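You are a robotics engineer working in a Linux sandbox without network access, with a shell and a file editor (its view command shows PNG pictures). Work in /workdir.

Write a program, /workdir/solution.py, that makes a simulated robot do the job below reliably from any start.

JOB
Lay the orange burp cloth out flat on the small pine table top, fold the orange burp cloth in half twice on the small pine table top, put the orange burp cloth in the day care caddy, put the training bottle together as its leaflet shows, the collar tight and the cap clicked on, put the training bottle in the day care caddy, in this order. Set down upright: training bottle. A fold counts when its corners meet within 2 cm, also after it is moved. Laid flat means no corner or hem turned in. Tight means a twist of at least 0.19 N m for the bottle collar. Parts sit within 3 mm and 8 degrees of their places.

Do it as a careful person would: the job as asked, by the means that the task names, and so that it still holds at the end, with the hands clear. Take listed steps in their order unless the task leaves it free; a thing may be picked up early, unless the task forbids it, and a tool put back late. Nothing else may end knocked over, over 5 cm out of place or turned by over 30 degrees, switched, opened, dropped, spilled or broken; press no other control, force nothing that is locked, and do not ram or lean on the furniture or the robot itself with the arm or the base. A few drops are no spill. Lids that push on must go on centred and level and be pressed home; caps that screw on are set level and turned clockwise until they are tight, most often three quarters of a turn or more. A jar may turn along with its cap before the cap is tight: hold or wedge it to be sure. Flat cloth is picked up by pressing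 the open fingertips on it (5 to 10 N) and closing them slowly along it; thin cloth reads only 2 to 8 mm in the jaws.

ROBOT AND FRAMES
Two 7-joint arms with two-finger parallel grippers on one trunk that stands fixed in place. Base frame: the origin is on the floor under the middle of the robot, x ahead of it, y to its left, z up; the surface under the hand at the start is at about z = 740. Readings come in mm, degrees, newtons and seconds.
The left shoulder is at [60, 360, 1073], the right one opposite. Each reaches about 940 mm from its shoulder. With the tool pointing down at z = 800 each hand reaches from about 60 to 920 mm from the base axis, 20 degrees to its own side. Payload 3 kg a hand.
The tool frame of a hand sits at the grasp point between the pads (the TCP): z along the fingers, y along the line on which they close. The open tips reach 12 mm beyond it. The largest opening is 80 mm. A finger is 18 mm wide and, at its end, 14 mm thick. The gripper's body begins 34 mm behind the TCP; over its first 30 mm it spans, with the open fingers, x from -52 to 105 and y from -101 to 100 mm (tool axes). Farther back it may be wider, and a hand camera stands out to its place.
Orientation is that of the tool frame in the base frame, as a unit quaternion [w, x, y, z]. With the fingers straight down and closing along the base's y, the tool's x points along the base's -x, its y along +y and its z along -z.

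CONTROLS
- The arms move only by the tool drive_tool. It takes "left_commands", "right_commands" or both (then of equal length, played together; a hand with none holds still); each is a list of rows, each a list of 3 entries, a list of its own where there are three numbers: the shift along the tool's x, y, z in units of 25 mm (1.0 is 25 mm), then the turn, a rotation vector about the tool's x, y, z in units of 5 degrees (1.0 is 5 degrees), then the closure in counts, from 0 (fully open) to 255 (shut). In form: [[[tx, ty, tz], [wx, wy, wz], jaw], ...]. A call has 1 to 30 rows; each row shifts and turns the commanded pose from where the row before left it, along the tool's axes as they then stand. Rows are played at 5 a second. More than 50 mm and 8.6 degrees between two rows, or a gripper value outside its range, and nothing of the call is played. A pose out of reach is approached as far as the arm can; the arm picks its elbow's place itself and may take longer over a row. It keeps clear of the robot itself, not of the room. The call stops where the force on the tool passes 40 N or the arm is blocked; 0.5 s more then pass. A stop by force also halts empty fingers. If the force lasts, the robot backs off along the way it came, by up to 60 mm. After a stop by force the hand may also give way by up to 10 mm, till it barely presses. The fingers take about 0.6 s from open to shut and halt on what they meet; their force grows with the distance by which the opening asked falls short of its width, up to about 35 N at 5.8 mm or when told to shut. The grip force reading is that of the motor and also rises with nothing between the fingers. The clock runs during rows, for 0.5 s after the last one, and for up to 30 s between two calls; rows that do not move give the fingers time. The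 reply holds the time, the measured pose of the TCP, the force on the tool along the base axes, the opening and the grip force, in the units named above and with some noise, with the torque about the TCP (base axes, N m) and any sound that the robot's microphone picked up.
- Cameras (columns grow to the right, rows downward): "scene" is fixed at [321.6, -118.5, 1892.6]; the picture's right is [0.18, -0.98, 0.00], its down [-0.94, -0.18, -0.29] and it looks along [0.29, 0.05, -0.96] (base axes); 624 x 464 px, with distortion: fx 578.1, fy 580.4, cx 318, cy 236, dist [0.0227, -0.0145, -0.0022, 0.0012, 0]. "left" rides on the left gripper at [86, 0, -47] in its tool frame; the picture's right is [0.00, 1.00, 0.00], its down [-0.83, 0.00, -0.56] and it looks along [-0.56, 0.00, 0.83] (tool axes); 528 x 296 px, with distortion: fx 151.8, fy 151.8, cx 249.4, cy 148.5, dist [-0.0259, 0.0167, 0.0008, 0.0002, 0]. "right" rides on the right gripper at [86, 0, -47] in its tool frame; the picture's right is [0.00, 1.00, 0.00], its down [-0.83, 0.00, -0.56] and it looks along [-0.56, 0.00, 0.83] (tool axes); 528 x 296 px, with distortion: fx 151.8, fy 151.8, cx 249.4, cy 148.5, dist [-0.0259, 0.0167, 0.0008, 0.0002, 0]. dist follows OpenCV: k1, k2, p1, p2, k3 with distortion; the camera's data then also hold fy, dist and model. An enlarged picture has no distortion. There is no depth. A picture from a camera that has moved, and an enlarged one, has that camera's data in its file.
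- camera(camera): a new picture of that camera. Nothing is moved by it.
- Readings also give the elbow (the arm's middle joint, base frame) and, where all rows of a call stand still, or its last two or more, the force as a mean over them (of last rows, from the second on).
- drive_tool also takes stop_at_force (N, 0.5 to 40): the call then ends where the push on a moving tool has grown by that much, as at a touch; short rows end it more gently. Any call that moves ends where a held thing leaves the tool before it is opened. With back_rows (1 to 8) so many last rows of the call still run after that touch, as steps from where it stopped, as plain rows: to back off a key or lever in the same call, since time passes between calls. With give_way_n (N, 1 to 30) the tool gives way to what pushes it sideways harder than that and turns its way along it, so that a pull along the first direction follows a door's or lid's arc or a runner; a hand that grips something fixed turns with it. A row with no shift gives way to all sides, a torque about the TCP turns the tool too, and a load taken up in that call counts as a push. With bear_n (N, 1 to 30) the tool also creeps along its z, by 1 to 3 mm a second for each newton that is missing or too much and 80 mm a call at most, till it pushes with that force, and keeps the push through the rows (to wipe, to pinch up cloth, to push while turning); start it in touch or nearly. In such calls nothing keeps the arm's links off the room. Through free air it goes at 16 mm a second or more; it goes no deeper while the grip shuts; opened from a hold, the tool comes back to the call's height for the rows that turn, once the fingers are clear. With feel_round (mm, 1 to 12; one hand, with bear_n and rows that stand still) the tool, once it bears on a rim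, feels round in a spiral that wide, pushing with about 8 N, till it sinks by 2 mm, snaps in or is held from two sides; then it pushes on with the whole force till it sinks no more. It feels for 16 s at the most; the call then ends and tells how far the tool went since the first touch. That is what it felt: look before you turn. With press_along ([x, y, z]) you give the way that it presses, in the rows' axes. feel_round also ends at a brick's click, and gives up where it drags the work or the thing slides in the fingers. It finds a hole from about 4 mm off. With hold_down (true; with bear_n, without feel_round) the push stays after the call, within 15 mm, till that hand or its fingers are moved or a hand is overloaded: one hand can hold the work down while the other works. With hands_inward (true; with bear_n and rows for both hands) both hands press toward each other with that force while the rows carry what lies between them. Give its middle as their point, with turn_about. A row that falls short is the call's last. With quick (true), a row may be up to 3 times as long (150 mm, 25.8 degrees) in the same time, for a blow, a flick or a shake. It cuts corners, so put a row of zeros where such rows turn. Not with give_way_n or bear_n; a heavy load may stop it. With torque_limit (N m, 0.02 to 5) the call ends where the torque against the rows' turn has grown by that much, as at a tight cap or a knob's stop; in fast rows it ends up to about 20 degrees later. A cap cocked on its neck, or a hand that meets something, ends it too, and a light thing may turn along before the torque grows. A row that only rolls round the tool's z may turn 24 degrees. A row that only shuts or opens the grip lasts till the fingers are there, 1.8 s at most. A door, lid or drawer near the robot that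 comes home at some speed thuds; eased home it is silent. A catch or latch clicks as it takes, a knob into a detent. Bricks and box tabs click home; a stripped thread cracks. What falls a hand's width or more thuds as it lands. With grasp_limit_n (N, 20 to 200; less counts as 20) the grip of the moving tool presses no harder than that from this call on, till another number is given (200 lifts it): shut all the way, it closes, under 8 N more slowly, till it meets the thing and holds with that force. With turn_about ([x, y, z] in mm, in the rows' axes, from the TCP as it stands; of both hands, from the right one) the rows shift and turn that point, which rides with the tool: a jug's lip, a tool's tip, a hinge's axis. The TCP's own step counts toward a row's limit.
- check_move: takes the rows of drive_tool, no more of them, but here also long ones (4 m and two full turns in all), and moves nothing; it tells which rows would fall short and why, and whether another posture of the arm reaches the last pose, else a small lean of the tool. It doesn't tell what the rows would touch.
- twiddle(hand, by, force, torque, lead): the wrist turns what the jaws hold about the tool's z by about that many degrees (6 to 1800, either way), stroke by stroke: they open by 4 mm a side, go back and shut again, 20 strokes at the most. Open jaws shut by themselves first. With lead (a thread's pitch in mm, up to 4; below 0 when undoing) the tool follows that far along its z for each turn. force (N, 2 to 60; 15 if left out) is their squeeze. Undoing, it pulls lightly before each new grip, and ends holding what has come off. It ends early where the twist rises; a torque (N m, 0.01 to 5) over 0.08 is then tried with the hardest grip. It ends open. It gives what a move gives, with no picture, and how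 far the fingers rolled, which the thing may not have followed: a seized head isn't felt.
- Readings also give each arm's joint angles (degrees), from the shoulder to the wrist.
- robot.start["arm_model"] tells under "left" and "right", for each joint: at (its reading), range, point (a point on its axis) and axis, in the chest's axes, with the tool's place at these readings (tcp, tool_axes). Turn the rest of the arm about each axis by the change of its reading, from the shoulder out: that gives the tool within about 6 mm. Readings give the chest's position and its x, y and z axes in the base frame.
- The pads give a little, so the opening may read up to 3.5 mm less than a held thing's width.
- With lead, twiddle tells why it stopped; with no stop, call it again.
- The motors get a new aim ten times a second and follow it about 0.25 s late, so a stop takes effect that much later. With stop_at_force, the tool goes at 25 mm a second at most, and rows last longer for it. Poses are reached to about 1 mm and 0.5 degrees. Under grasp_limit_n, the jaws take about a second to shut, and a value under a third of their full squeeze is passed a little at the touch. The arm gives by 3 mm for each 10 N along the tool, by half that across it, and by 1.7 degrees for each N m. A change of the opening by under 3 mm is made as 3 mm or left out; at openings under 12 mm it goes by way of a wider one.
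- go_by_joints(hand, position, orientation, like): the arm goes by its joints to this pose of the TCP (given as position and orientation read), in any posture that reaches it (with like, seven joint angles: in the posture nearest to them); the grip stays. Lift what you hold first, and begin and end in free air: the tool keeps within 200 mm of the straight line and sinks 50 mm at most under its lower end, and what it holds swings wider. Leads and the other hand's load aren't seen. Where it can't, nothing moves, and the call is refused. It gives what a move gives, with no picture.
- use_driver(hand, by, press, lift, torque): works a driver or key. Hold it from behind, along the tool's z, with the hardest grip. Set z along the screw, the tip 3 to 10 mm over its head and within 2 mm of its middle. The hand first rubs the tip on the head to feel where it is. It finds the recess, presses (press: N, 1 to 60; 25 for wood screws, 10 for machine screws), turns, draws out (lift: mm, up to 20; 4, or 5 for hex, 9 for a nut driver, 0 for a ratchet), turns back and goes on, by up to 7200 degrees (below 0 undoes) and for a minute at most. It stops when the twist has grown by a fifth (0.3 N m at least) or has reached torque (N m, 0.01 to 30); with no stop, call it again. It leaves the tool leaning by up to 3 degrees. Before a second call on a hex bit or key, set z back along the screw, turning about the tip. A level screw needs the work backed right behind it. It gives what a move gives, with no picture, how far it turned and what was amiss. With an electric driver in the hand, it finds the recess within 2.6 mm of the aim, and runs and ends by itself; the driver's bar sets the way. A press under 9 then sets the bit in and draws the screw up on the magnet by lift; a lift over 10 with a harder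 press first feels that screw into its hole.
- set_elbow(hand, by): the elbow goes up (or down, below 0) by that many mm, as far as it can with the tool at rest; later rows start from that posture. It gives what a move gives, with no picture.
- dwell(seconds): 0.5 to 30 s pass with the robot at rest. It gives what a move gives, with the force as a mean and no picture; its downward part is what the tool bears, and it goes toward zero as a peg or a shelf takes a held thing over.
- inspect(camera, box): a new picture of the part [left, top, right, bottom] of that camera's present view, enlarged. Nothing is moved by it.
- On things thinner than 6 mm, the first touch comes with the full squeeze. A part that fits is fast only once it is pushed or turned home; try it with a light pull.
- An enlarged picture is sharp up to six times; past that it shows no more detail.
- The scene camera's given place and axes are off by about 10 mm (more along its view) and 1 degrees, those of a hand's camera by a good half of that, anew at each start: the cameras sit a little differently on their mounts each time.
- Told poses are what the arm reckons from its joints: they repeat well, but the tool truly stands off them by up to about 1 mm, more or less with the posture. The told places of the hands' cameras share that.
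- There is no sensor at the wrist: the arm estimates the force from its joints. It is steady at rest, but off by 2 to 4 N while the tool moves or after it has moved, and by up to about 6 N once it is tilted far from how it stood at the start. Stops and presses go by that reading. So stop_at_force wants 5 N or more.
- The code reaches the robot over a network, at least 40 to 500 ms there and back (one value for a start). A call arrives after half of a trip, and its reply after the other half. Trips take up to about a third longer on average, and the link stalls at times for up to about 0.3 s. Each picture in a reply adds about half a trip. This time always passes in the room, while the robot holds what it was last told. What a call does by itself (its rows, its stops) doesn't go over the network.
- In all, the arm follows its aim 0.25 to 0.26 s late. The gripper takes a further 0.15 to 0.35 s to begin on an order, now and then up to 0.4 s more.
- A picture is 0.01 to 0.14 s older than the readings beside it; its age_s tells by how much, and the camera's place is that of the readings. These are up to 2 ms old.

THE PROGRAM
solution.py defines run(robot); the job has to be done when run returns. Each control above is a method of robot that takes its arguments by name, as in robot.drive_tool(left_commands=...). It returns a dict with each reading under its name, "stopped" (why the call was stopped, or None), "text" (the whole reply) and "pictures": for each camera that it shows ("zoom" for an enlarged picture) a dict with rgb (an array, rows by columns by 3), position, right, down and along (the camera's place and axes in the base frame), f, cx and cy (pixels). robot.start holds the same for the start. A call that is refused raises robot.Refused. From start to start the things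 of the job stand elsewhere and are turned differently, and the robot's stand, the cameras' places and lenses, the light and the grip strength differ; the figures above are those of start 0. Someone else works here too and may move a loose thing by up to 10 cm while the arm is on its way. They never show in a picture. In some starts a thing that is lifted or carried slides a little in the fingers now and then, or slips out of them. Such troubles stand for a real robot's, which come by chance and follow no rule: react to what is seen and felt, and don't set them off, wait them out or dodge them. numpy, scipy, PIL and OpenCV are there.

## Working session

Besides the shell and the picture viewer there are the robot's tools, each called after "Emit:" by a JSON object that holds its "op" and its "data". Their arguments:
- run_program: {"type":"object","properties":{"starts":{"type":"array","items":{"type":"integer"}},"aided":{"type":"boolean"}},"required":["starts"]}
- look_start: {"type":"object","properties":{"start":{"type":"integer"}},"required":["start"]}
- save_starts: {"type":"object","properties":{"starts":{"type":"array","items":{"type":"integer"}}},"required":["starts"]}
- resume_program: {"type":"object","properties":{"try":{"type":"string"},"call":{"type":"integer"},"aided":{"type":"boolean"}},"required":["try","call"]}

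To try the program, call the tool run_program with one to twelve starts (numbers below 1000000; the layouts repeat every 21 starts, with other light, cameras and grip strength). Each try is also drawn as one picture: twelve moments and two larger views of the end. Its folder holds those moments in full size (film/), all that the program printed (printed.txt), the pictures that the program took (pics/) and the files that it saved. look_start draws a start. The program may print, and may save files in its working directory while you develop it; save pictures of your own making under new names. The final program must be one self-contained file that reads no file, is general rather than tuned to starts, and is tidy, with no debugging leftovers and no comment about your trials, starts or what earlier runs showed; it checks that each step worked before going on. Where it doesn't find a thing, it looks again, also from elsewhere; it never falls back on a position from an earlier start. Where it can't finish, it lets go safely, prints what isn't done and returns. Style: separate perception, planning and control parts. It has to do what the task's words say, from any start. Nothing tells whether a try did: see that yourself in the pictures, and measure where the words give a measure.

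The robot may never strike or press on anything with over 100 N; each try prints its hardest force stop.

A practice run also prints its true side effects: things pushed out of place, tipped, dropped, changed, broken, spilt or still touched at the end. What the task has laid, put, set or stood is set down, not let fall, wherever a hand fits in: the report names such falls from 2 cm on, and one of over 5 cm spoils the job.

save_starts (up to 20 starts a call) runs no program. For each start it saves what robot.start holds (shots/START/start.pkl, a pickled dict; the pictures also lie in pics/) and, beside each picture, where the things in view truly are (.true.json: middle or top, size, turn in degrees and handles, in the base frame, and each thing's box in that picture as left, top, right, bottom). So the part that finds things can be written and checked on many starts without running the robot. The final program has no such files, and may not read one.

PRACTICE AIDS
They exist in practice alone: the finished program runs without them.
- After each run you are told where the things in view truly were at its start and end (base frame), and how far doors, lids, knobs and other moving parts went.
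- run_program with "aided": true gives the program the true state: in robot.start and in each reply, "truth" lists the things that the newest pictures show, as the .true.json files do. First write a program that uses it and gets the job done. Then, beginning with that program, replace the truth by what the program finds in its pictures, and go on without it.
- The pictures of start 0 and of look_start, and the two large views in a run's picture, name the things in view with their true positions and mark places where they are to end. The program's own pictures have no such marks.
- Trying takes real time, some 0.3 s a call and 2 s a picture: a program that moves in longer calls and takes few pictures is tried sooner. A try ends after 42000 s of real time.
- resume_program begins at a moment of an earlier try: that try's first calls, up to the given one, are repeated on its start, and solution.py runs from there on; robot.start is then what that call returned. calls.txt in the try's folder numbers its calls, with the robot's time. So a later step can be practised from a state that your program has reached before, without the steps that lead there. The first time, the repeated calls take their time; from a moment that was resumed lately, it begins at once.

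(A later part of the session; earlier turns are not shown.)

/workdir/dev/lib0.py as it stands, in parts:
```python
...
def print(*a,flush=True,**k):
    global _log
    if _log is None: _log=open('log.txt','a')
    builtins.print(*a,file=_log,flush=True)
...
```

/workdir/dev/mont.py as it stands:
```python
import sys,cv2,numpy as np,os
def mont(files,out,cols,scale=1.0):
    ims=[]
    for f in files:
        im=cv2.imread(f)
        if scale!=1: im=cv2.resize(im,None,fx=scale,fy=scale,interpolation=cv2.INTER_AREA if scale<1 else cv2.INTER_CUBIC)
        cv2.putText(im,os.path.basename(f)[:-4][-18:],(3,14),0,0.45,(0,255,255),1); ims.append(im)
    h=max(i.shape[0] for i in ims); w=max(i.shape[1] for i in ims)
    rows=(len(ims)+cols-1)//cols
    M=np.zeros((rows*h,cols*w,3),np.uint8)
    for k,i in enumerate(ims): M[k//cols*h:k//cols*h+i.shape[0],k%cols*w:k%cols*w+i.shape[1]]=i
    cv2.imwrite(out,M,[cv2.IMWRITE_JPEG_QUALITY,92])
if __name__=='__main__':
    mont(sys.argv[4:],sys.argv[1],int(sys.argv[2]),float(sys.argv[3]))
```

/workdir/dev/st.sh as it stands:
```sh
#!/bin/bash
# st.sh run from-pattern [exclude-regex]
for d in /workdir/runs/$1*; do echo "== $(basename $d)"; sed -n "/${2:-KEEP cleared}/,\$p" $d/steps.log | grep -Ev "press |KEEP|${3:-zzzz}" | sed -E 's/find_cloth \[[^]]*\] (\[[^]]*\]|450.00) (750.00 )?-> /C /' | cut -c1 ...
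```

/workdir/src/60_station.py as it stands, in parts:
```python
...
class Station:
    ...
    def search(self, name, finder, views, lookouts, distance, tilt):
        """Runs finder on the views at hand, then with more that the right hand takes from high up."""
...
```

Emit:
{"op": "run_program", "data": {"starts": [215,220,228,230,212,218], "aided": true}}

```text
start 215: the program ran to its end; ended at 709 s after 450 calls; force stops 0; side effects: none; picture: runs/100_start215/film.png
truly, at the start (base frame, mm): orange burp cloth middle [485.0, -97.0, 751.0], its own corners [[389.0, -194.0, 741.0], [624.0, -265.0, 746.0], [583.0, 4.0, 741.0], [345.0, 69.0, 742.0]], 61% lying open; small pine table top top [610.0, -82.0, 740.0], turned 90.0 degrees; day caddy top [470.0, -395.0, 744.0], turned -90.0 degrees; training bottle middle [489.0, 293.0, 789.0], turned 127.0 degrees; name band middle [617.0, 69.0, 749.0], turned -101.0 degrees; handle ring middle [346.0, 198.0, 757.0], turned -93.0 degrees; air vent middle [348.0, 321.0, 751.0], turned 83.0 degrees; bottle nipple middle [476.0, 174.0, 758.0], turned 34.0 degrees; bottle collar middle [698.0, 290.0, 752.0], turned -43.0 degrees; travel cap middle [695.0, 205.0, 761.0], turned -86.0 degrees; chocolate chip blondie middle [510.0, 483.0, 754.0], turned -93.0 degrees; lemon bar middle [400.0, 483.0, 754.0], turned -89.0 degrees; day care caddy middle [470.0, -395.0, 770.0], turned -90.0 degrees; small baking sheet middle [455.0, 520.0, 746.0], turned -90.0 degrees; bottle leaflet middle [849.0, 17.0, 873.0], turned -88.0 degrees; raspberry bar middle [510.0, 558.0, 754.0], turned -91.0 degrees
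truly, at the end (base frame, mm): orange burp cloth middle [486.0, -396.0, 747.0], its own corners [[400.0, -328.0, 745.0], [398.0, -330.0, 745.0], [395.0, -340.0, 749.0], [392.0, -332.0, 747.0]], 28% lying open; small pine table top top [610.0, -82.0, 740.0], turned 90.0 degrees; day caddy top [470.0, -395.0, 744.0], turned -90.0 degrees; training bottle middle [345.0, -397.0, 793.0], turned -152.0 degrees; name band middle [344.0, -397.0, 758.0], turned -53.0 degrees; handle ring middle [345.0, -398.0, 839.0], turned 1.0 degrees; bottle nipple middle [345.0, -398.0, 863.0], turned 119.0 degrees; bottle collar middle [345.0, -397.0, 842.0], turned 16.0 degrees; travel cap middle [345.0, -397.0, 869.0], turned 88.0 degrees; day care caddy middle [470.0, -395.0, 770.0], turned -90.0 degrees; lemon bar middle [400.0, 483.0, 754.0], turned -89.0 degrees; chocolate chip blondie middle [510.0, 483.0, 754.0], turned -93.0 degrees; small baking sheet middle [455.0, 520.0, 746.0], turned -90.0 degrees; fudge brownie middle [400.0, 558.0, 754.0], turned -87.0 degrees; raspberry bar middle [510.0, 558.0, 754.0], turned -91.0 degrees
The job is done.

start 220: the program ran to its end; ended at 777 s after 488 calls; force stops 0; side effects: none; picture: runs/100_start220/film.png
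truly, at the start (base frame, mm): orange burp cloth middle [418.0, -59.0, 751.0], its own corners [[327.0, -161.0, 741.0], [565.0, -220.0, 746.0], [512.0, 46.0, 741.0], [271.0, 100.0, 742.0]], 60% lying open; small pine table top top [610.0, -82.0, 740.0], turned 90.0 degrees; day caddy top [470.0, -395.0, 744.0], turned -90.0 degrees; training bottle middle [430.0, 147.0, 789.0], turned 98.0 degrees; name band middle [563.0, 224.0, 749.0], turned 32.0 degrees; handle ring middle [330.0, 217.0, 757.0], turned 99.0 degrees; air vent middle [554.0, 313.0, 751.0], turned 22.0 degrees; bottle nipple middle [655.0, 74.0, 758.0], turned 28.0 degrees; bottle collar middle [427.0, 264.0, 752.0], turned -31.0 degrees; travel cap middle [800.0, 190.0, 761.0], turned 80.0 degrees; day care caddy middle [470.0, -395.0, 770.0], turned -90.0 degrees; chocolate chip blondie middle [510.0, 483.0, 754.0], turned -93.0 degrees; bottle leaflet middle [827.0, -102.0, 873.0], turned -87.0 degrees
truly, at the end (base frame, mm): orange burp cloth middle [486.0, -395.0, 746.0], its own corners [[396.0, -329.0, 745.0], [395.0, -330.0, 745.0], [395.0, -342.0, 748.0], [392.0, -337.0, 747.0]], 28% lying open; small pine table top top [610.0, -82.0, 740.0], turned 90.0 degrees; day caddy top [470.0, -395.0, 744.0], turned -90.0 degrees; training bottle middle [345.0, -396.0, 793.0], turned -8.0 degrees; name band middle [345.0, -396.0, 758.0], turned -79.0 degrees; handle ring middle [345.0, -397.0, 839.0], turned 1.0 degrees; bottle nipple middle [345.0, -396.0, 863.0], turned -83.0 degrees; bottle collar middle [345.0, -396.0, 842.0], turned -167.0 degrees; travel cap middle [345.0, -396.0, 870.0], turned 12.0 degrees; day care caddy middle [470.0, -395.0, 770.0], turned -90.0 degrees; lemon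 bar middle [400.0, 483.0, 754.0], turned -89.0 degrees; chocolate chip blondie middle [510.0, 483.0, 754.0], turned -93.0 degrees; small baking sheet middle [455.0, 520.0, 746.0], turned -90.0 degrees; fudge brownie middle [400.0, 558.0, 754.0], turned -87.0 degrees; raspberry bar middle [510.0, 558.0, 754.0], turned -91.0 degrees
The job is done.

start 228: the program ran to its end; ended at 193 s after 114 calls; force stops 0; side effects: none; picture: runs/100_start228/film.png
truly, at the start (base frame, mm): orange burp cloth middle [413.0, -72.0, 751.0], its own corners [[318.0, -171.0, 741.0], [557.0, -235.0, 745.0], [509.0, 31.0, 741.0], [269.0, 91.0, 742.0]], 60% lying open; small pine table top top [610.0, -82.0, 740.0], turned 90.0 degrees; day caddy top [470.0, -395.0, 744.0], turned -90.0 degrees; training bottle middle [541.0, 211.0, 789.0], turned -7.0 degrees; name band middle [765.0, 264.0, 749.0], turned -86.0 degrees; handle ring middle [308.0, 289.0, 757.0], turned 73.0 degrees; air vent middle [415.0, 147.0, 751.0], turned 150.0 degrees; bottle nipple middle [642.0, 163.0, 758.0], turned -101.0 degrees; bottle collar middle [315.0, 158.0, 752.0], turned -32.0 degrees; travel cap middle [793.0, 166.0, 761.0], turned 102.0 degrees; day care caddy middle [470.0, -395.0, 770.0], turned -90.0 degrees; chocolate chip blondie middle [510.0, 483.0, 754.0], turned -93.0 degrees; bottle leaflet middle [794.0, -157.0, 873.0], turned -96.0 degrees; lemon bar middle [400.0, 483.0, 754.0], turned -89.0 degrees; small baking sheet middle [455.0, 520.0, 746.0], turned -90.0 degrees; raspberry bar middle [510.0, 558.0, 754.0], turned -91.0 degrees
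truly, at the end (base frame, mm): orange burp cloth middle [413.0, -72.0, 751.0], its own corners [[318.0, -171.0, 741.0], [557.0, -235.0, 745.0], [509.0, 31.0, 741.0], [269.0, 91.0, 742.0]], 60% lying open; small pine table top top [610.0, -82.0, 740.0], turned 90.0 degrees; day caddy top [470.0, -395.0, 744.0], turned -90.0 degrees; training bottle middle [546.0, 270.0, 789.0], turned -11.0 degrees; name band middle [765.0, 264.0, 749.0], turned -86.0 degrees; handle ring middle [308.0, 289.0, 757.0], turned 73.0 degrees; air vent middle [416.0, 170.0, 751.0], turned 122.0 degrees; bottle nipple middle [642.0, 163.0, 758.0], turned -101.0 degrees; bottle collar middle [426.0, 329.0, 752.0], turned -7.0 degrees; travel cap middle [793.0, 166.0, 761.0], turned 102.0 degrees; day care caddy middle [470.0, -395.0, 770.0], turned -90.0 degrees; lemon bar middle [400.0, 483.0, 754.0], turned -89.0 degrees; chocolate chip blondie middle [510.0, 483.0, 754.0], turned -93.0 degrees; small baking sheet middle [455.0, 520.0, 746.0], turned -90.0 degrees; fudge brownie middle [400.0, 558.0, 754.0], turned -87.0 degrees; raspberry bar middle [510.0, 558.0, 754.0], turned -91.0 degrees
Stopped: a hand did not get where it was sent (out of reach).
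Not done: lay the cloth out flat; fold the cloth in half twice; put the cloth in the caddy; put the bottle together; put the bottle in the caddy.

start 230: the program ran to its end; ended at 964 s after 500 calls; force stops 0; side effects: none; picture: runs/100_start230/film.png
truly, at the start (base frame, mm): orange burp cloth middle [495.0, -149.0, 751.0], its own corners [[394.0, -242.0, 741.0], [629.0, -319.0, 744.0], [597.0, -52.0, 741.0], [361.0, 22.0, 742.0]], 61% lying open; small pine table top top [660.0, -132.0, 740.0], turned 90.0 degrees; day caddy top [520.0, -445.0, 744.0], turned -90.0 degrees; training bottle middle [530.0, 114.0, 789.0], turned 40.0 degrees; name band middle [636.0, 302.0, 749.0], turned -3.0 degrees; handle ring middle [411.0, 173.0, 757.0], turned 125.0 degrees; air vent middle [464.0, 328.0, 751.0], turned 32.0 degrees; bottle nipple middle [535.0, 223.0, 758.0], turned 61.0 degrees; bottle collar middle [640.0, 193.0, 752.0], turned 113.0 degrees; travel cap middle [796.0, 252.0, 761.0], turned 17.0 degrees; bottle leaflet middle [848.0, -186.0, 873.0], turned -99.0 degrees; day care caddy middle [520.0, -445.0, 770.0], turned -90.0 degrees; lemon bar middle [450.0, 433.0, 754.0], turned -89.0 degrees; chocolate chip blondie middle [560.0, 433.0, 754.0], turned -93.0 degrees; small baking sheet middle [505.0, 470.0, 746.0], turned -90.0 degrees; fudge brownie middle [450.0, 508.0, 754.0], turned -87.0 degrees
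truly, at the end (base frame, mm): orange burp cloth middle [532.0, -445.0, 746.0], its own corners [[441.0, -378.0, 745.0], [440.0, -379.0, 745.0], [446.0, -392.0, 748.0], [443.0, -383.0, 747.0]], 27% lying open; small pine table top top [660.0, -132.0, 740.0], turned 90.0 degrees; day caddy top [520.0, -445.0, 744.0], turned -90.0 degrees; training bottle middle [396.0, -448.0, 793.0], turned -49.0 degrees; name band middle [395.0, -448.0, 758.0], turned 85.0 degrees; handle ring middle [396.0, -448.0, 839.0], turned -6.0 degrees; bottle collar middle [396.0, -448.0, 842.0], turned -9.0 degrees; travel cap middle [396.0, -448.0, 869.0], turned -40.0 degrees; lemon bar middle [450.0, 433.0, 754.0], turned -89.0 degrees; fudge brownie middle [450.0, 508.0, 754.0], turned -87.0 degrees; day care caddy middle [520.0, -445.0, 770.0], turned -90.0 degrees; small baking sheet middle [505.0, 470.0, 746.0], turned -90.0 degrees; chocolate chip blondie middle [560.0, 433.0, 754.0], turned -93.0 degrees; raspberry bar middle [560.0, 508.0, 754.0], turned -91.0 degrees; brown pizza box inner wall middle [510.0, 641.0, 741.0], turned to -0.0 degrees (shut 90.0, open 0.0)
truly, parts that move: brown pizza box inner wall turns from 90 (shut) to 0 (open) degrees: -0 at the start, -0 to -0 on the way, -0 at the end; brown pizza box wall top turns from 90 (shut) to 0 (open) degrees: -0 at the start, -0 to -0 on the way, -0 at the end
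The job is done.

start 212: the program ran to its end; ended at 466 s after 296 calls; force stops 0; side effects: none; picture: runs/100_start212/film.png
truly, at the start (base frame, mm): orange burp cloth middle [690.0, 0.0, 751.0], its own corners [[612.0, -114.0, 741.0], [857.0, -139.0, 746.0], [768.0, 117.0, 741.0], [522.0, 138.0, 742.0]], 60% lying open; small pine table top top [810.0, -33.0, 740.0], turned 90.0 degrees; day caddy top [670.0, -345.0, 744.0], turned -90.0 degrees; training bottle middle [731.0, 284.0, 789.0], turned -76.0 degrees; name band middle [779.0, 173.0, 749.0], turned -108.0 degrees; handle ring middle [498.0, 272.0, 757.0], turned -50.0 degrees; air vent middle [686.0, 386.0, 751.0], turned -135.0 degrees; bottle nipple middle [822.0, 291.0, 758.0], turned -51.0 degrees; bottle collar middle [635.0, 175.0, 752.0], turned 114.0 degrees; travel cap middle [545.0, 410.0, 761.0], turned -78.0 degrees; day care caddy middle [670.0, -345.0, 770.0], turned -90.0 degrees; lemon bar middle [600.0, 532.0, 754.0], turned -89.0 degrees
truly, at the end (base frame, mm): orange burp cloth middle [728.0, -235.0, 789.0], its own corners [[682.0, -188.0, 746.0], [685.0, -196.0, 743.0], [710.0, -189.0, 750.0], [703.0, -186.0, 752.0]], 11% lying open; small pine table top top [810.0, -33.0, 740.0], turned 90.0 degrees; day caddy top [670.0, -346.0, 744.0], turned -90.0 degrees; training bottle middle [783.0, 381.0, 789.0], turned -78.0 degrees; name band middle [742.0, 240.0, 749.0], turned -23.0 degrees; handle ring middle [498.0, 272.0, 757.0], turned -50.0 degrees; air vent middle [686.0, 386.0, 751.0], turned -135.0 degrees; bottle nipple middle [822.0, 291.0, 758.0], turned -51.0 degrees; bottle collar middle [634.0, 231.0, 752.0], turned 90.0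 degrees; travel cap middle [545.0, 410.0, 761.0], turned -78.0 degrees; day care caddy middle [670.0, -346.0, 770.0], turned -90.0 degrees; lemon bar middle [600.0, 532.0, 754.0], turned -89.0 degrees
truly, parts that move: brown pizza box inner wall turns from 90 (shut) to 0 (open) degrees: -0 at the start, -0 to -0 on the way, -0 at the end
Stopped: a hand did not get where it was sent (stopped in row 9 (right hand): the arm was blocked; the commanded pose is now the measured one).
Not done: put the cloth in the caddy; put the bottle together; put the bottle in the caddy.

start 218: the program ran to its end; ended at 342 s after 194 calls; force stops 0; side effects: none; picture: runs/100_start218/film.png
truly, at the start (base frame, mm): orange burp cloth middle [720.0, -158.0, 751.0], its own corners [[638.0, -267.0, 741.0], [879.0, -307.0, 746.0], [805.0, -46.0, 741.0], [561.0, -10.0, 742.0]], 60% lying open; small pine table top top [810.0, -133.0, 740.0], turned 90.0 degrees; day caddy top [670.0, -445.0, 744.0], turned -90.0 degrees; training bottle middle [792.0, 252.0, 789.0], turned -177.0 degrees; name band middle [716.0, 108.0, 749.0], turned 138.0 degrees; handle ring middle [508.0, 159.0, 757.0], turned -93.0 degrees; air vent middle [554.0, 281.0, 751.0], turned 30.0 degrees; bottle nipple middle [613.0, 128.0, 758.0], turned 6.0 degrees; bottle collar middle [646.0, 210.0, 752.0], turned -45.0 degrees; travel cap middle [815.0, 132.0, 761.0], turned 134.0 degrees; day care caddy middle [670.0, -445.0, 770.0], turned -90.0 degrees; lemon bar middle [600.0, 432.0, 754.0], turned -89.0 degrees; chocolate chip blondie middle [710.0, 432.0, 754.0], turned -93.0 degrees; bottle leaflet middle [995.0, -149.0, 873.0], turned -94.0 degrees; small baking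 sheet middle [655.0, 470.0, 746.0], turned -90.0 degrees
truly, at the end (base frame, mm): orange burp cloth middle [627.0, -108.0, 741.0], its own corners [[480.0, -299.0, 741.0], [756.0, -304.0, 741.0], [759.0, 73.0, 741.0], [482.0, 73.0, 741.0]], 98% lying open; small pine table top top [810.0, -133.0, 740.0], turned 90.0 degrees; day caddy top [670.0, -445.0, 744.0], turned -90.0 degrees; training bottle middle [792.0, 252.0, 789.0], turned -177.0 degrees; name band middle [715.0, 125.0, 749.0], turned 110.0 degrees; handle ring middle [508.0, 159.0, 757.0], turned -93.0 degrees; air vent middle [554.0, 281.0, 751.0], turned 30.0 degrees; bottle nipple middle [613.0, 128.0, 758.0], turned 6.0 degrees; bottle collar middle [646.0, 210.0, 752.0], turned -45.0 degrees; travel cap middle [815.0, 132.0, 761.0], turned 134.0 degrees; lemon bar middle [600.0, 432.0, 754.0], turned -89.0 degrees; fudge brownie middle [600.0, 507.0, 754.0], turned -87.0 degrees; day care caddy middle [670.0, -445.0, 770.0], turned -90.0 degrees; small baking sheet middle [655.0, 470.0, 746.0], turned -90.0 degrees
Stopped: the cloth did not come to lie flat.
Not done: lay the cloth out flat; fold the cloth in half twice; put the cloth in the caddy; put the bottle together; put the bottle in the caddy.
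```

```bash
cd /workdir; dev/st.sh 100_start228 | tail -8; tail -12 runs/100_start228/calls.log | cut -c1-260; dev/st.sh 100_start218; dev/st.sh 100_start212
```

```text
== 100_start228
97 C 0.591 Box[412.6 -74. ][361.9 244.1]-16.7 [[320,-169],[552,-232],[504,25],[274,87]] TRUE [[318,-171,741],[557,-235,745],[509,31,741],[269,91,742]] top 776 0.6 gaps [247, 247, 435]
98 C 0.600 Box[410.4 -73. ][245.4 372.7]11.4 [[320,-170],[555,-234],[507,28],[271,89]] TRUE [[318,-171,741],[557,-235,745],[509,31,741],[269,91,742]] top 776 0.6 gaps [247, 247, 435]
104 ! lay_flat a hand did not get where it was sent (out of reach)
104 > let_go
114 let_go -> None
# > let_go
105 177.9 drive_tool  l[2] [487.9, 7.8, 950.1] F[-0.2, 0.3, -1.2] Tz-0.25 w0.0 g32.3 E[144, 248, 1368] ["left joints allow a turn about the tool's z of: [150.0, -160.0]"]
106 179.1 drive_tool  l[1] [487.8, 7.9, 979.8] F[-1.6, -0.7, -1.2] Tz-0.2 w0.0 g32.0 E[135, 259, 1374] ["left joints allow a turn about the tool's z of: [150.0, -200.0]"]
107 180.6 drive_tool  l[3] [488.0, 8.6, 1090.6] F[-0.3, -0.8, -0.3] Tz-0.27 w0.0 g32.6 E[123, 306, 1389] ["left joints allow a turn about the tool's z of: [150.0, -160.0]"]
108 183.5 drive_tool  l[10] [400.5, 379.7, 1090.1] F[-1.0, -1.9, -0.3] Tz-0.21 w0.0 g32.1 E[-43, 564, 1305] ["left joints allow a turn about the tool's z of: [170.0, -200.0]"]
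109 184.6 drive_tool  l[1] [399.5, 379.0, 1090.2] F[0.3, -0.2, 1.3] Tz-0.33 w0.0 g32.7 E[-44, 562, 1307] ["left joints allow a turn about the tool's z of: [170.0, -200.0]"]
110 185.9 drive_tool  r[2] [338.9, -148.6, 859.9] F[-0.4, 0.4, -0.3] Tz-0.09 w0.0 g32.9 E[107, -312, 1393] ["right joints allow a turn about the tool's z of: [150.0, -170.0]"]
111 187.8 drive_tool  r[5] [338.7, -148.4, 980.8] F[-0.3, 1.2, -0.1] Tz-0.03 w0.0 g32.8 E[7, -358, 1394] ["right joints allow a turn about the tool's z of: [220.0, -170.0]"]
112 189.4 drive_tool  r[3] [339.5, -149.1, 1090.1] F[-1.1, 0.9, -2.3] Tz0.06 w0.0 g32.2 E[-32, -381, 1386] ["right joints allow a turn about the tool's z of: [220.0, -220.0]"]
113 191.3 drive_tool  r[5] [420.8, -319.7, 1089.4] F[-1.1, -1.4, -0.4] Tz0.09 w0.0 g32.6 E[-42, -408, 1378] ["right joints allow a turn about the tool's z of: [260.0, -180.0]"]
114 192.3 drive_tool  r[1] [420.4, -319.6, 1089.4] F[0.5, 0.4, -0.7] Tz0.15 w0.0 g32.1 E[-44, -409, 1379] ["right joints allow a turn about the tool's z of: [260.0, -180.0]"]
# let_go -> None
== 100_start218
49 C 0.586 Box[ 722.6 -162.8][361.5 247.9]-9.5 [[640,-266],[882,-303],[798,-50],[563,-18]] TRUE [[638,-267,741],[879,-307,746],[805,-46,741],[561,-10,742]] top 776 0.6 gaps [244, 247, 435]
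50 C 0.592 Box[ 723.2 -160.2][367.6 247.9]-9.9 [[640,-267],[884,-308],[802,-49],[563,-13]] TRUE [[638,-267,741],[879,-307,746],[805,-46,741],[561,-10,742]] top 776 0.6 gaps [244, 247, 435]
74 C 0.722 Box[ 642.4 -100.3][271.  339.3]-2.7 [[499,-263],[764,-255],[764,64],[513,39]] TRUE [[496,-266,741],[766,-259,741],[767,66,741],[510,42,741]] top 772 0.75 gaps [270, 258, 429]
95 C 0.959 Box[ 626.9 -110.2][282.9 379.3]-0.6 [[483,-295],[755,-299],[758,72],[487,70]] TRUE [[481,-298,741],[757,-303,741],[761,74,741],[485,73,741]] top 745 0.98 gaps [276, 276, 466]
116 C 0.958 Box[ 626.2 -111.7][282.5 379.1]-0.5 [[483,-295],[755,-300],[758,71],[486,69]] TRUE [[480,-298,741],[756,-305,741],[760,73,741],[484,73,741]] top 745 0.97 gaps [276, 276, 466]
128 C 0.958 Box[ 625.8 -111.7][281.7 379.1]-0.5 [[483,-295],[754,-302],[759,69],[487,70]] TRUE [[480,-298,741],[756,-305,741],[760,73,741],[484,73,741]] top 745 0.97 gaps [276, 276, 466]
140 C 0.960 Box[ 625.9 -111.5][282.9 378.8]-0.6 [[482,-296],[754,-301],[757,71],[486,69]] TRUE [[480,-298,741],[756,-305,741],[760,73,741],[484,73,741]] top 745 0.97 gaps [276, 276, 466]
161 C 0.958 Box[ 624.5 -111.9][282.1 379.4]-0.3 [[482,-295],[752,-302],[757,70],[486,70]] TRUE [[480,-299,741],[756,-304,741],[759,73,741],[482,73,741]] top 745 0.98 gaps [276, 277, 466]
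174 C 0.961 Box[ 624.8 -111.9][282.8 379.4]-0.3 [[482,-296],[753,-302],[757,70],[485,70]] TRUE [[480,-299,741],[756,-304,741],[759,73,741],[482,73,741]] top 745 0.98 gaps [276, 277, 466]
186 C 0.966 Box[ 625.2 -111.4][284.5 379.8]-0.5 [[481,-297],[754,-300],[757,71],[485,70]] TRUE [[480,-299,741],[756,-304,741],[759,73,741],[482,73,741]] top 745 0.98 gaps [276, 277, 466]
186 ! lay_flat the cloth did not come to lie flat
186 > let_go
194 let_go -> None
== 100_start212
77 C 0.589 Box[689.8  -1.8][360.3 246.4]-6.9 [[614,-110],[855,-131],[762,113],[525,133]] TRUE [[612,-114,741],[857,-139,746],[768,117,741],[522,138,742]] top 776 0.6 gaps [246, 247, 435]
78 C 0.600 Box[690.2   0. ][364.9 248.1]-6.7 [[612,-111],[857,-136],[764,116],[523,137]] TRUE [[612,-114,741],[857,-139,746],[768,117,741],[522,138,742]] top 776 0.6 gaps [246, 247, 435]
99 C 0.944 Box[625.2 -13.2][279.1 375. ]-1.1 [[485,-197],[754,-203],[755,172],[495,167]] TRUE [[484,-201,741],[757,-206,741],[758,172,741],[494,168,741]] top 756 0.95 gaps [273, 264, 463]
120 C 0.975 Box[623.7 -14.8][280.6 375.3]0.2 [[486,-197],[755,-201],[755,171],[483,171]] TRUE [[485,-201,741],[757,-205,741],[757,172,741],[482,171,741]] top 745 0.98 gaps [272, 275, 466]
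120 lay_flat -> None
132 pinch 48.00 -> True
133 find_hem [617.2 139.4] 180.17 16.00 -> 112.94
133 find_hem [617.2 139.4] 0.17 16.00 -> 123.00
133 pinched_evenly left -> True
134 find_hem [ 617.5 -170. ] 180.17 16.00 -> 112.19
134 find_hem [ 617.5 -170. ] 0.17 16.00 -> 120.03
134 pinched_evenly right -> True
152 C 0.502 Box[631.5  -9.5][143.6 385.3]0.8 [[572,-203],[705,-200],[699,184],[563,170]] TRUE [[571,-205,742],[572,-205,741],[572,173,741],[562,171,741]] top 758 0.51 gaps [1, 10, 378]
152 fold_once -> None
168 C 0.498 Box[ 625.2 -109.9][383.6 145.8]-9.1 [[437,-148],[805,-200],[821,-68],[447,-10]] TRUE [[808,-203,742],[808,-202,741],[436,-137,741],[437,-147,740]] top 757 0.51 gaps [1, 10, 378]
171 find_front_edge Box[807.9 -33.7][720. 935.]0.0 -109.86 -> 448.97 (true 450.00)
171 find_hem [ 509.  -109.9] 180.00 100.00 -> 62.97
185 C 0.498 Box[ 615.6 -106.9][381.4 144. ]-3.3 [[433,-165],[802,-180],[809,-48],[429,-26]] TRUE [[805,-183,742],[805,-183,741],[433,-155,737],[435,-165,740]] top 757 0.5 gaps [1, 11, 373]
188 find_front_edge Box[809.  -33.7][720. 935.]0.0 -106.87 -> 449.18 (true 450.00)
188 find_hem [ 509.2 -106.9] 180.00 100.00 -> 73.30
202 C 0.498 Box[ 615.  -106.6][382.6 143.6]-2.7 [[437,-168],[802,-179],[808,-46],[427,-28]] TRUE [[805,-182,742],[805,-181,741],[433,-157,737],[435,-167,740]] top 757 0.5 gaps [1, 11, 373]
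205 find_front_edge Box[809.2 -33.7][720. 935.]0.0 -106.63 -> 448.95 (true 450.00)
205 find_hem [ 509.  -106.6] 180.00 100.00 -> 76.62
219 C 0.499 Box[ 616.2 -106.3][385.2 141.6]-1.4 [[439,-173],[802,-178],[810,-45],[425,-33]] TRUE [[806,-180,742],[806,-180,741],[437,-162,740],[440,-173,740]] top 758 0.5 gaps [1, 11, 369]
222 find_front_edge Box[809.  -33.7][720. 935.]0.0 -106.35 -> 449.09 (true 450.00)
222 find_hem [ 509.1 -106.3] 180.00 100.00 -> 72.44
222 turn_to_edge 90.00 -> 12.44
225 can_follow right ([ 437.3 -116.9  847.8   90.   -25.     0. ] [ 437.3 -116.9  767.8   90.   -25.     0. ] [ 441.3 -116.9  751.9   90.   -25.     0. ] [ 453.3 -116.9  743.9   90.   -25.     0. ] [ 
228 scoop -116.95 -> [ 456.6 -116.9  745. ]
237 C 0.262 Box[ 719.1 -107.6][191.3 145.7]0.4 [[628,-181],[813,-177],[806,-37],[626,-39]] TRUE [[816,-179,742],[816,-179,741],[807,-164,743],[806,-175,743]] top 759 0.28 gaps [1, 11, 18]
237 fold_again -> None
241 find_caddy Box[809.1 -33.7][720. 935.]0.0 -> Box[ 666.6 -346.7][340. 210.]-0.1
258 C 0.264 Box[ 526.4 -106.9][191.6 146.8]-3.6 [[433,-172],[615,-180],[623,-40],[437,-29]] TRUE [[438,-30,740],[438,-30,739],[446,-46,744],[447,-35,744]] top 759 0.27 gaps [1, 11, 19]
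261 find_front_edge Box[809.1 -33.7][720. 935.]0.0 -106.95 -> 449.42 (true 450.00)
261 find_hem [ 509.4 -106.9] 180.00 100.00 -> 76.51
275 C 0.264 Box[ 528.4 -107.5][190.7 146.8]-0.9 [[439,-178],[620,-177],[622,-37],[435,-35]] TRUE [[436,-35,739],[436,-35,738],[446,-50,744],[446,-39,744]] top 759 0.27 gaps [1, 11, 19]
278 find_front_edge Box[809.4 -33.7][720. 935.]0.0 -107.53 -> 449.49 (true 450.00)
278 find_hem [ 509.5 -107.5] 180.00 100.00 -> 75.40
278 turn_to_edge 180.00 -> 15.40
281 can_follow right ([437.7 -86.8 847.8  90.  -25.    0. ] [437.7 -86.8 767.8  90.  -25.    0. ] [441.7 -86.8 751.9  90.  -25.    0. ] [453.7 -86.8 743.9  90.  -25.    0. ] [472.2 -86.8 739.   90.  -
284 scoop -86.83 -> [457.  -86.8 745. ]
286 ! pack a hand did not get where it was sent (stopped in row 9 (right hand): the arm was blocked; the commanded pose is now the measured one)
286 > let_go
296 let_go -> None
```

```bash
cd /workdir; dev/cl.sh runs/100_start228 99,104; echo; dev/cl.sh runs/100_start212 283,291; ls runs/100_start218/pics | tail -12; cat dev/cl.sh
```

```text
178_left.json
178_left.png
195_zoom.json
195_zoom.png
201_right.json
201_right.png
209_zoom.json
209_zoom.png
215_right.json
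215_right.png
223_zoom.json
223_zoom.png
#!/bin/bash
grep -v '^#' /workdir/runs/$1/calls.log | sed -n "$2p" | sed -E "s/drive_tool +//; s/\"(left|right) joints allow a turn about the tool's z of: //g; s/the commanded pose is now the measured one//; s/, / /g" | cut -c1-${W:-260}grep: /workdir/runs/runs/100_start228/calls.log: No such file or directory
grep: /workdir/runs/runs/100_start212/calls.log: No such file or directory
```

View /workdir/runs/100_start212/film.png

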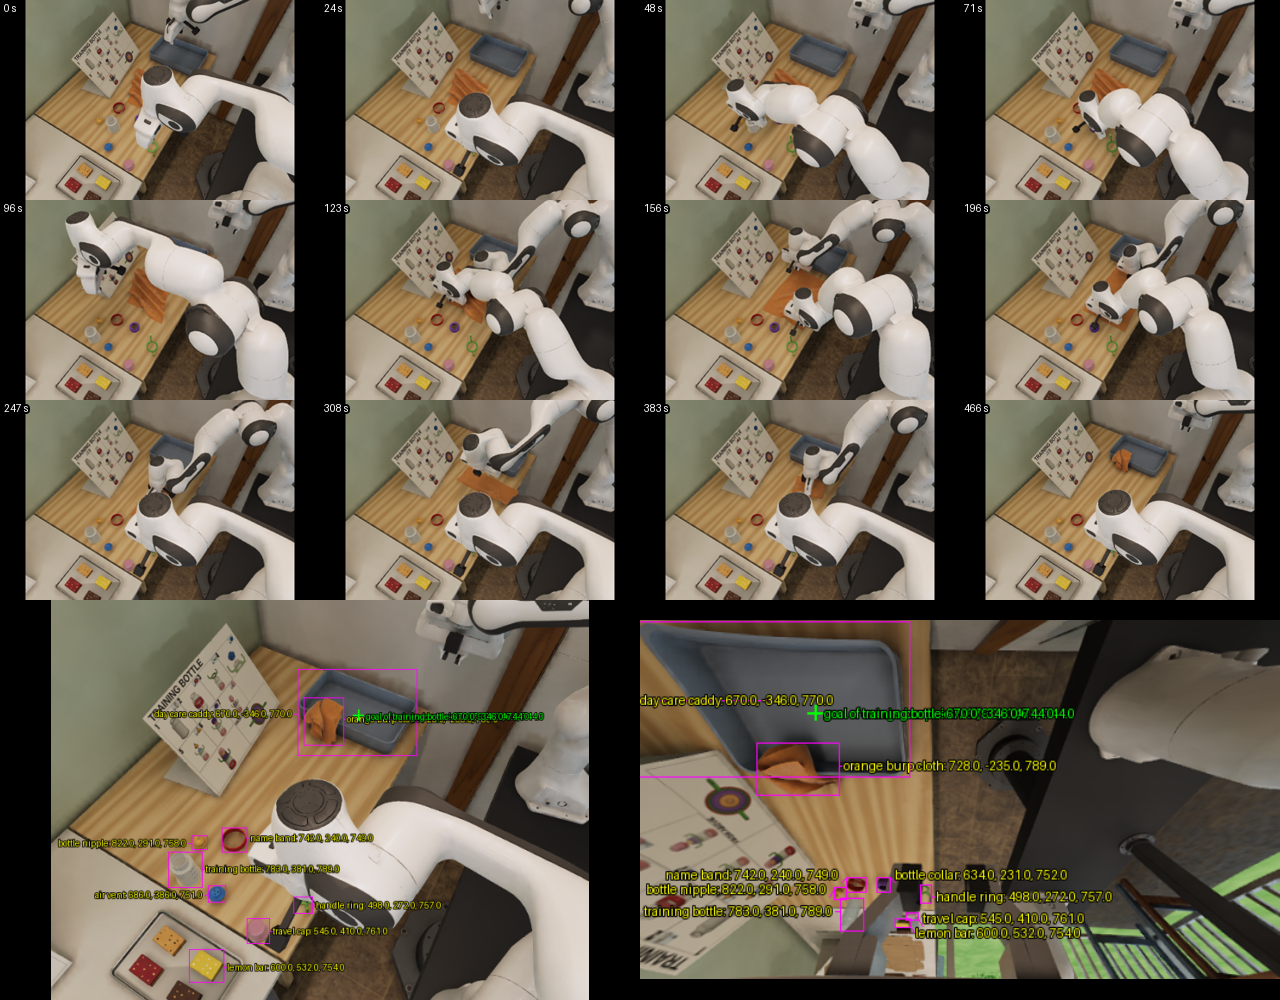

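```bash
cd /workdir; dev/cl.sh 100_start228 99,104; echo; dev/cl.sh 100_start212 283,291; python dev/mont.py /tmp/m.png 2 1.2 runs/100_start218/pics/{223_zoom,215_right}.png
```

```text
99 165.5 r[15] [339.7 -149.6 1106.6] F[0.7 0.9 -1.0] Tz0.06 w0.0 g32.5 E[-35 -384 1385] [[220.0 -220.0]"]
100 167.8 r[7] [338.4 -148.0 850.6] F[-0.1 -0.4 -0.1] Tz0.14 w0.0 g32.7 E[117 -308 1390] [[150.0 -170.0]"]
101 170.9 l[10] [486.6 7.4 1089.3] F[-0.6 0.9 -0.6] Tz-0.29 w0.0 g32.7 E[59 212 1365] [[190.0 -210.0]"]
102 174.4 l[6] [487.7 7.6 939.8] F[-1.5 -0.3 -0.3] Tz-0.1 w0.0 g33.1 E[149 246 1365] ['left hand out of reach approached as far as the arm can: row 4 (row 4: the arm would meet the other arm; short by 10.0 mm and 0.0' [150.0 0.0]"]
103 175.5 l[3] [487.8 7.7 940.2] F[-1.0 -0.3 -0.2] Tz-0.04 w0.0 g32.4 E[149 246 1365] ['left hand out of reach approached as far as the arm can: row 1 (row 1: the arm would meet the other arm; short by 30.0 mm and 0.0' [150.0 0.0]"]
104 176.7 l[3] [487.8 7.7 940.2] F[-1.1 -0.2 -0.2] Tz-0.05 w0.0 g32.4 E[149 246 1365] ['left hand out of reach approached as far as the arm can: row 1 (row 1: the arm would meet the other arm; short by 30.0 mm and 0.0' [150.0 0.0]"]

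283 436.2 r[16] [487.3 -88.4 772.3] F[0.3 1.5 1.2] Tz-0.06 w79.7 g0.1 E[280 -306 1308] [[90.0 -240.0]"]
284 439.7 {'grasp_limit_n': 200} r[10] [453.0 -86.6 759.9] F[2.1 0.1 12.9] Tz0.06 w3.2 g29.8 E[277 -299 1309] [[80.0 -330.0]"]
285 444.5 r[21] [607.8 -86.1 1002.9] F[-1.8 -0.3 -0.9] Tz0.0 w3.2 g30.4 E[243 -359 1344] [[180.0 -180.0]"]
286 446.9 r[13] [718.1 -224.5 1006.7] F[-0.4 0.0 0.2] Tz-0.11 w3.2 g30.7 E[283 -401 1306] [[190.0 -160.0]" 'the right forearm leant on something up to 18 N' 'stopped in row 9 (right hand): the arm was blocked; ']
287 447.9 l[2] [399.5 380.4 1100.9] F[1.6 0.1 -1.1] Tz-0.08 w14.0 g0.1 E[-75 425 1363] [[170.0 -270.0]" 'the right forearm leant on something up to 10 N']
288 448.7 l[1] [400.4 380.3 1099.1] F[1.2 -0.2 -0.2] Tz-0.01 w14.0 g0.0 E[-74 425 1364] [[170.0 -270.0]" 'the right forearm leant on something up to 9 N']
289 455.3 {'stop_at_force': 6.0} r[30] [716.9 -225.5 856.7] F[-1.0 -1.2 1.2] Tz0.02 w3.2 g30.1 E[327 -407 1255] [[220.0 -160.0]" 'the right forearm leant on something up to 19 N']
290 457.9 {'stop_at_force': 6.0} r[20] [716.2 -225.2 820.6] F[0.9 0.0 0.7] Tz0.09 w3.2 g29.9 E[338 -405 1237] [[220.0 -160.0]" "stopped in row 10 (right hand): the force on the tool changed by as much as was asked; the commanded pose now lies on the row's li"]
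291 459.1 r[1] [716.0 -225.4 820.1] F[-0.6 -0.2 -0.5] Tz0.13 w23.2 g0.0 E[338 -406 1236] [[220.0 -160.0]"]
```

View /tmp/m.png

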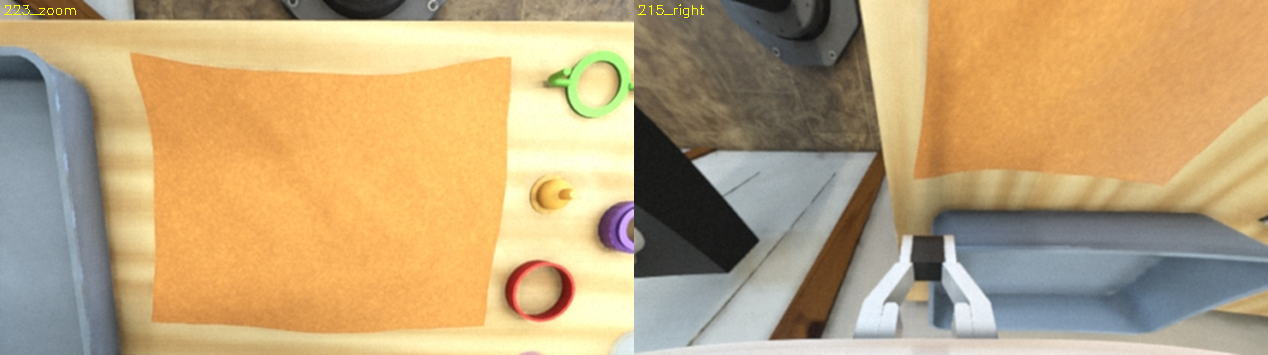

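```bash
cd /workdir; ls runs/100_start212/film; python dev/mont.py /tmp/m.png 2 1.0 shots/2/pics/000_scene.png shots/2/pics/000_right.png; grep -l "leant" runs/*/calls.log | while read f; do echo $f $(grep -c leant $f) $(grep leant $f | head -1 | grep -oE "r\[[0-9]+\] \[[^]]*\]|l\[[0-9]+\] \[[^]]*\]|E\[[^]]*\]|the [a-z ]* leant[^']*"); done | tail -30
```

```text
00_0s.png
01_24s.png
02_48s.png
03_71s.png
04_96s.png
05_123s.png
06_156s.png
07_196s.png
08_247s.png
09_308s.png
10_383s.png
11_466s.png
runs/090_start13/calls.log 1 r[13] [443.2, -157.7, 1105.0] the right forearm leant on something, up to 15 N
runs/100_start212/calls.log 4 r[13] [718.1, -224.5, 1006.7] E[283, -401, 1306] the right forearm leant on something, up to 18 N
```

View /tmp/m.png

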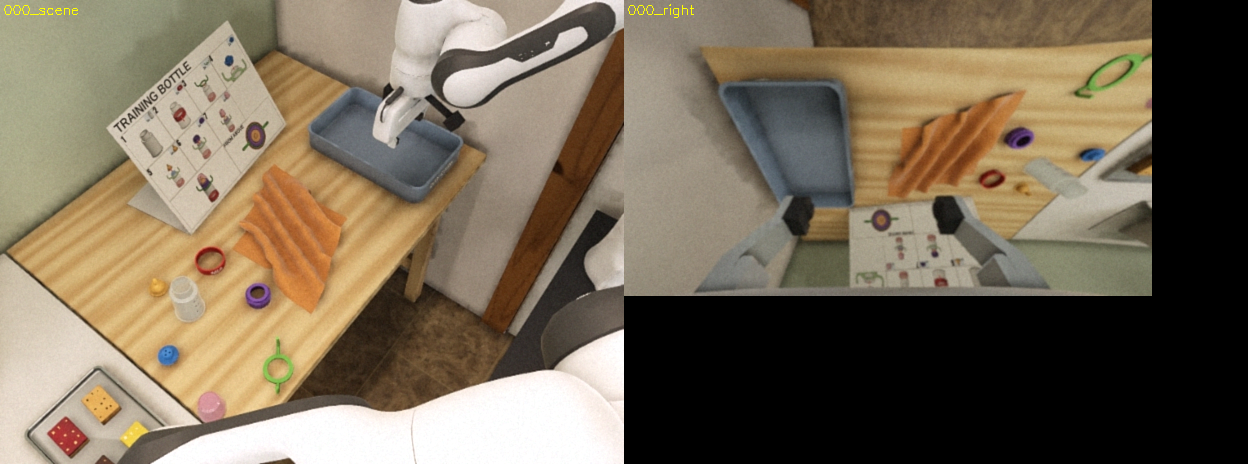

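```bash
cd /workdir; python - <<'E'
import re
for r in ('100_start212','100_start215','090_start13'):
    print(r)
    out=[]
    for l in open(f'runs/{r}/calls.log'):
        m=re.search(r'r\[\d+\] \[([^\]]*)\].*?E\[([^\]]*)\]',l)
        if m:
            p=[int(float(v)) for v in m.group(1).split(',')]; e=[int(v) for v in m.group(2).split(',')]
            if e[1]<-375 and e[0]>40: out.append(f"{l.split()[0]}:{p}{e}{'!' if 'leant' in l else ''}".replace(' ',''))
    print(' '.join(out))
E
grep -B2 -A1 leant runs/090_start13/calls.log | cut -c1-220
```

```text
100_start212
286:[718,-224,1006][283,-401,1306]! 289:[716,-225,856][327,-407,1255]! 290:[716,-225,820][338,-405,1237] 291:[716,-225,820][338,-406,1236] 292:[716,-225,830][335,-405,1241] 293:[715,-225,979][288,-397,1303] 294:[716,-225,1090][267,-390,1324]
100_start215

090_start13

146 None inspect {'camera': 'right', 'box': [144, 24, 372, 151]} 
# find_cloth [541.6 -12.5] [163.4 213.3] -> 0.964 Box[542.1 -12.2][274.9 377.2]0.5 [[407,-194],[676,-199],[675,163],[404,170]] TRUE [[406,-196,741],[677,-201,741],[676,167,741],[402,171,741]] top 748 0.97 gaps [271, 274,
147 254.5 drive_tool  r[13] [443.2, -157.7, 1105.0] F[-1.8, -1.1, -0.5] Tz0.02 w0.0 g18.0 ["right joints allow a turn about the tool's z of: [10.0, -360.0]", 'the right forearm leant on something, up to 15 N', 'stopped i
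# ! press 0.00 a hand did not get where it was sent (stopped in row 13 (right hand): the arm was blocked; the commanded pose is now the measured one)
```

```bash
cd /workdir; cat > dev/elbow.py <<'E'
import re,sys,numpy as np
for r in sys.argv[2:]:
    print(r); out=[]; last=None; a,b=map(int,sys.argv[1].split(','))
    for l in open(f'/workdir/runs/{r}/calls.log'):
        m=re.search(r'r\[\d+\] \[([^\]]*)\].*?E\[([^\]]*)\]',l)
        if m and a<=int(l.split()[0])<=b:
            p=np.array([float(v) for v in m.group(1).split(',')]); e=np.array([int(v) for v in m.group(2).split(',')])
            if last is not None and np.abs(e-last).max()<25: continue
            last=e; u=p[:2]-[60,-360]; u/=np.linalg.norm(u); off=(e[0]-60)*-u[1]+(e[1]+360)*u[0]
            out.append(f"{l.split()[0]}:{p.astype(int).tolist()}y{e[1]}o{off:.0f}{'!' if 'leant' in l else ''}".replace(' ',''))
    print(' '.join(out))
E
python dev/elbow.py 200,300 100_start212; python dev/elbow.py 180,460 100_start215
```

```text
100_start212
200:[615,-44,944]y-269o-29 203:[449,-45,942]y-287o-18 204:[448,-43,894]y-279o-29 206:[615,-106,894]y-308o-36 209:[615,-106,788]y-292o-40 215:[617,-107,851]y-302o-38 216:[616,-107,944]y-310o-27 217:[618,-44,944]y-269o-29 220:[449,-44,943]y-287o-19 221:[449,-43,894]y-280o-33 223:[441,-116,895]y-320o-8 224:[441,-117,847]y-316o-33 226:[441,-117,767]y-307o-64 229:[774,-119,762]y-325o-69 231:[820,-118,760]y-262o1 233:[821,-119,860]y-269o-7 235:[708,-48,943]y-217o22 239:[710,-331,1056]y-334o15 242:[720,-107,1054]y-270o9 243:[718,-106,850]y-253o9 245:[719,-107,789]y-245o11 249:[599,-106,755]y-251o-3 250:[599,-105,756]y-325o-82 251:[599,-105,756]y-351o-110 252:[531,-106,755]y-347o-109 254:[531,-106,853]y-359o-93 255:[531,-105,943]y-350o-56 256:[531,-44,945]y-289o-40 259:[448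,-44,944]y-293o-27 260:[448,-44,894]y-286o-40 262:[526,-107,893]y-316o-31 263:[525,-107,849]y-313o-43 265:[526,-106,789]y-303o-52 271:[529,-107,853]y-315o-44 272:[529,-107,943]y-319o-19 273:[529,-43,944]y-287o-38 276:[450,-45,944]y-292o-25 277:[449,-45,894]y-289o-43 279:[441,-87,894]y-316o-15 280:[441,-86,847]y-312o-43 282:[442,-85,768]y-300o-72 285:[607,-86,1002]y-359o-81 286:[718,-224,1006]y-401o-85! 289:[716,-225,856]y-407o-100! 293:[715,-225,979]y-397o-82 295:[420,-320,1090]y-240o131
100_start215
181:[519,-114,1053]y-47o278 182:[517,-111,850]y-35o291 188:[400,-109,755]y-53o304 191:[334,-110,755]y-84o310 193:[333,-111,852]y-117o302 195:[335,-47,943]y-97o313 198:[270,-48,944]y-163o297 201:[242,-90,893]y-302o286 202:[242,-91,847]y-274o299 208:[245,-91,763]y-208o318 209:[291,-91,769]y-166o323 210:[253,-91,758]y-198o320 211:[409,-91,1003]y-113o273 212:[603,-382,1009]y-158o207 213:[424,-382,770]y-124o243 216:[385,-381,780]y-130o236 217:[384,-380,919]y-124o233 219:[519,-335,963]y-79o279 223:[419,-320,1089]y-117o250 425:[542,-380,1089]y-139o227 428:[519,-335,1055]y-99o260 431:[463,-6,966]y-97o234 435:[463,-5,866]y-73o241 438:[463,-4,944]y-93o235 441:[345,-396,899]y-90o265 446:[346,-397,980]y-86o265 449:[420,-320,1090]y-177o192
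```

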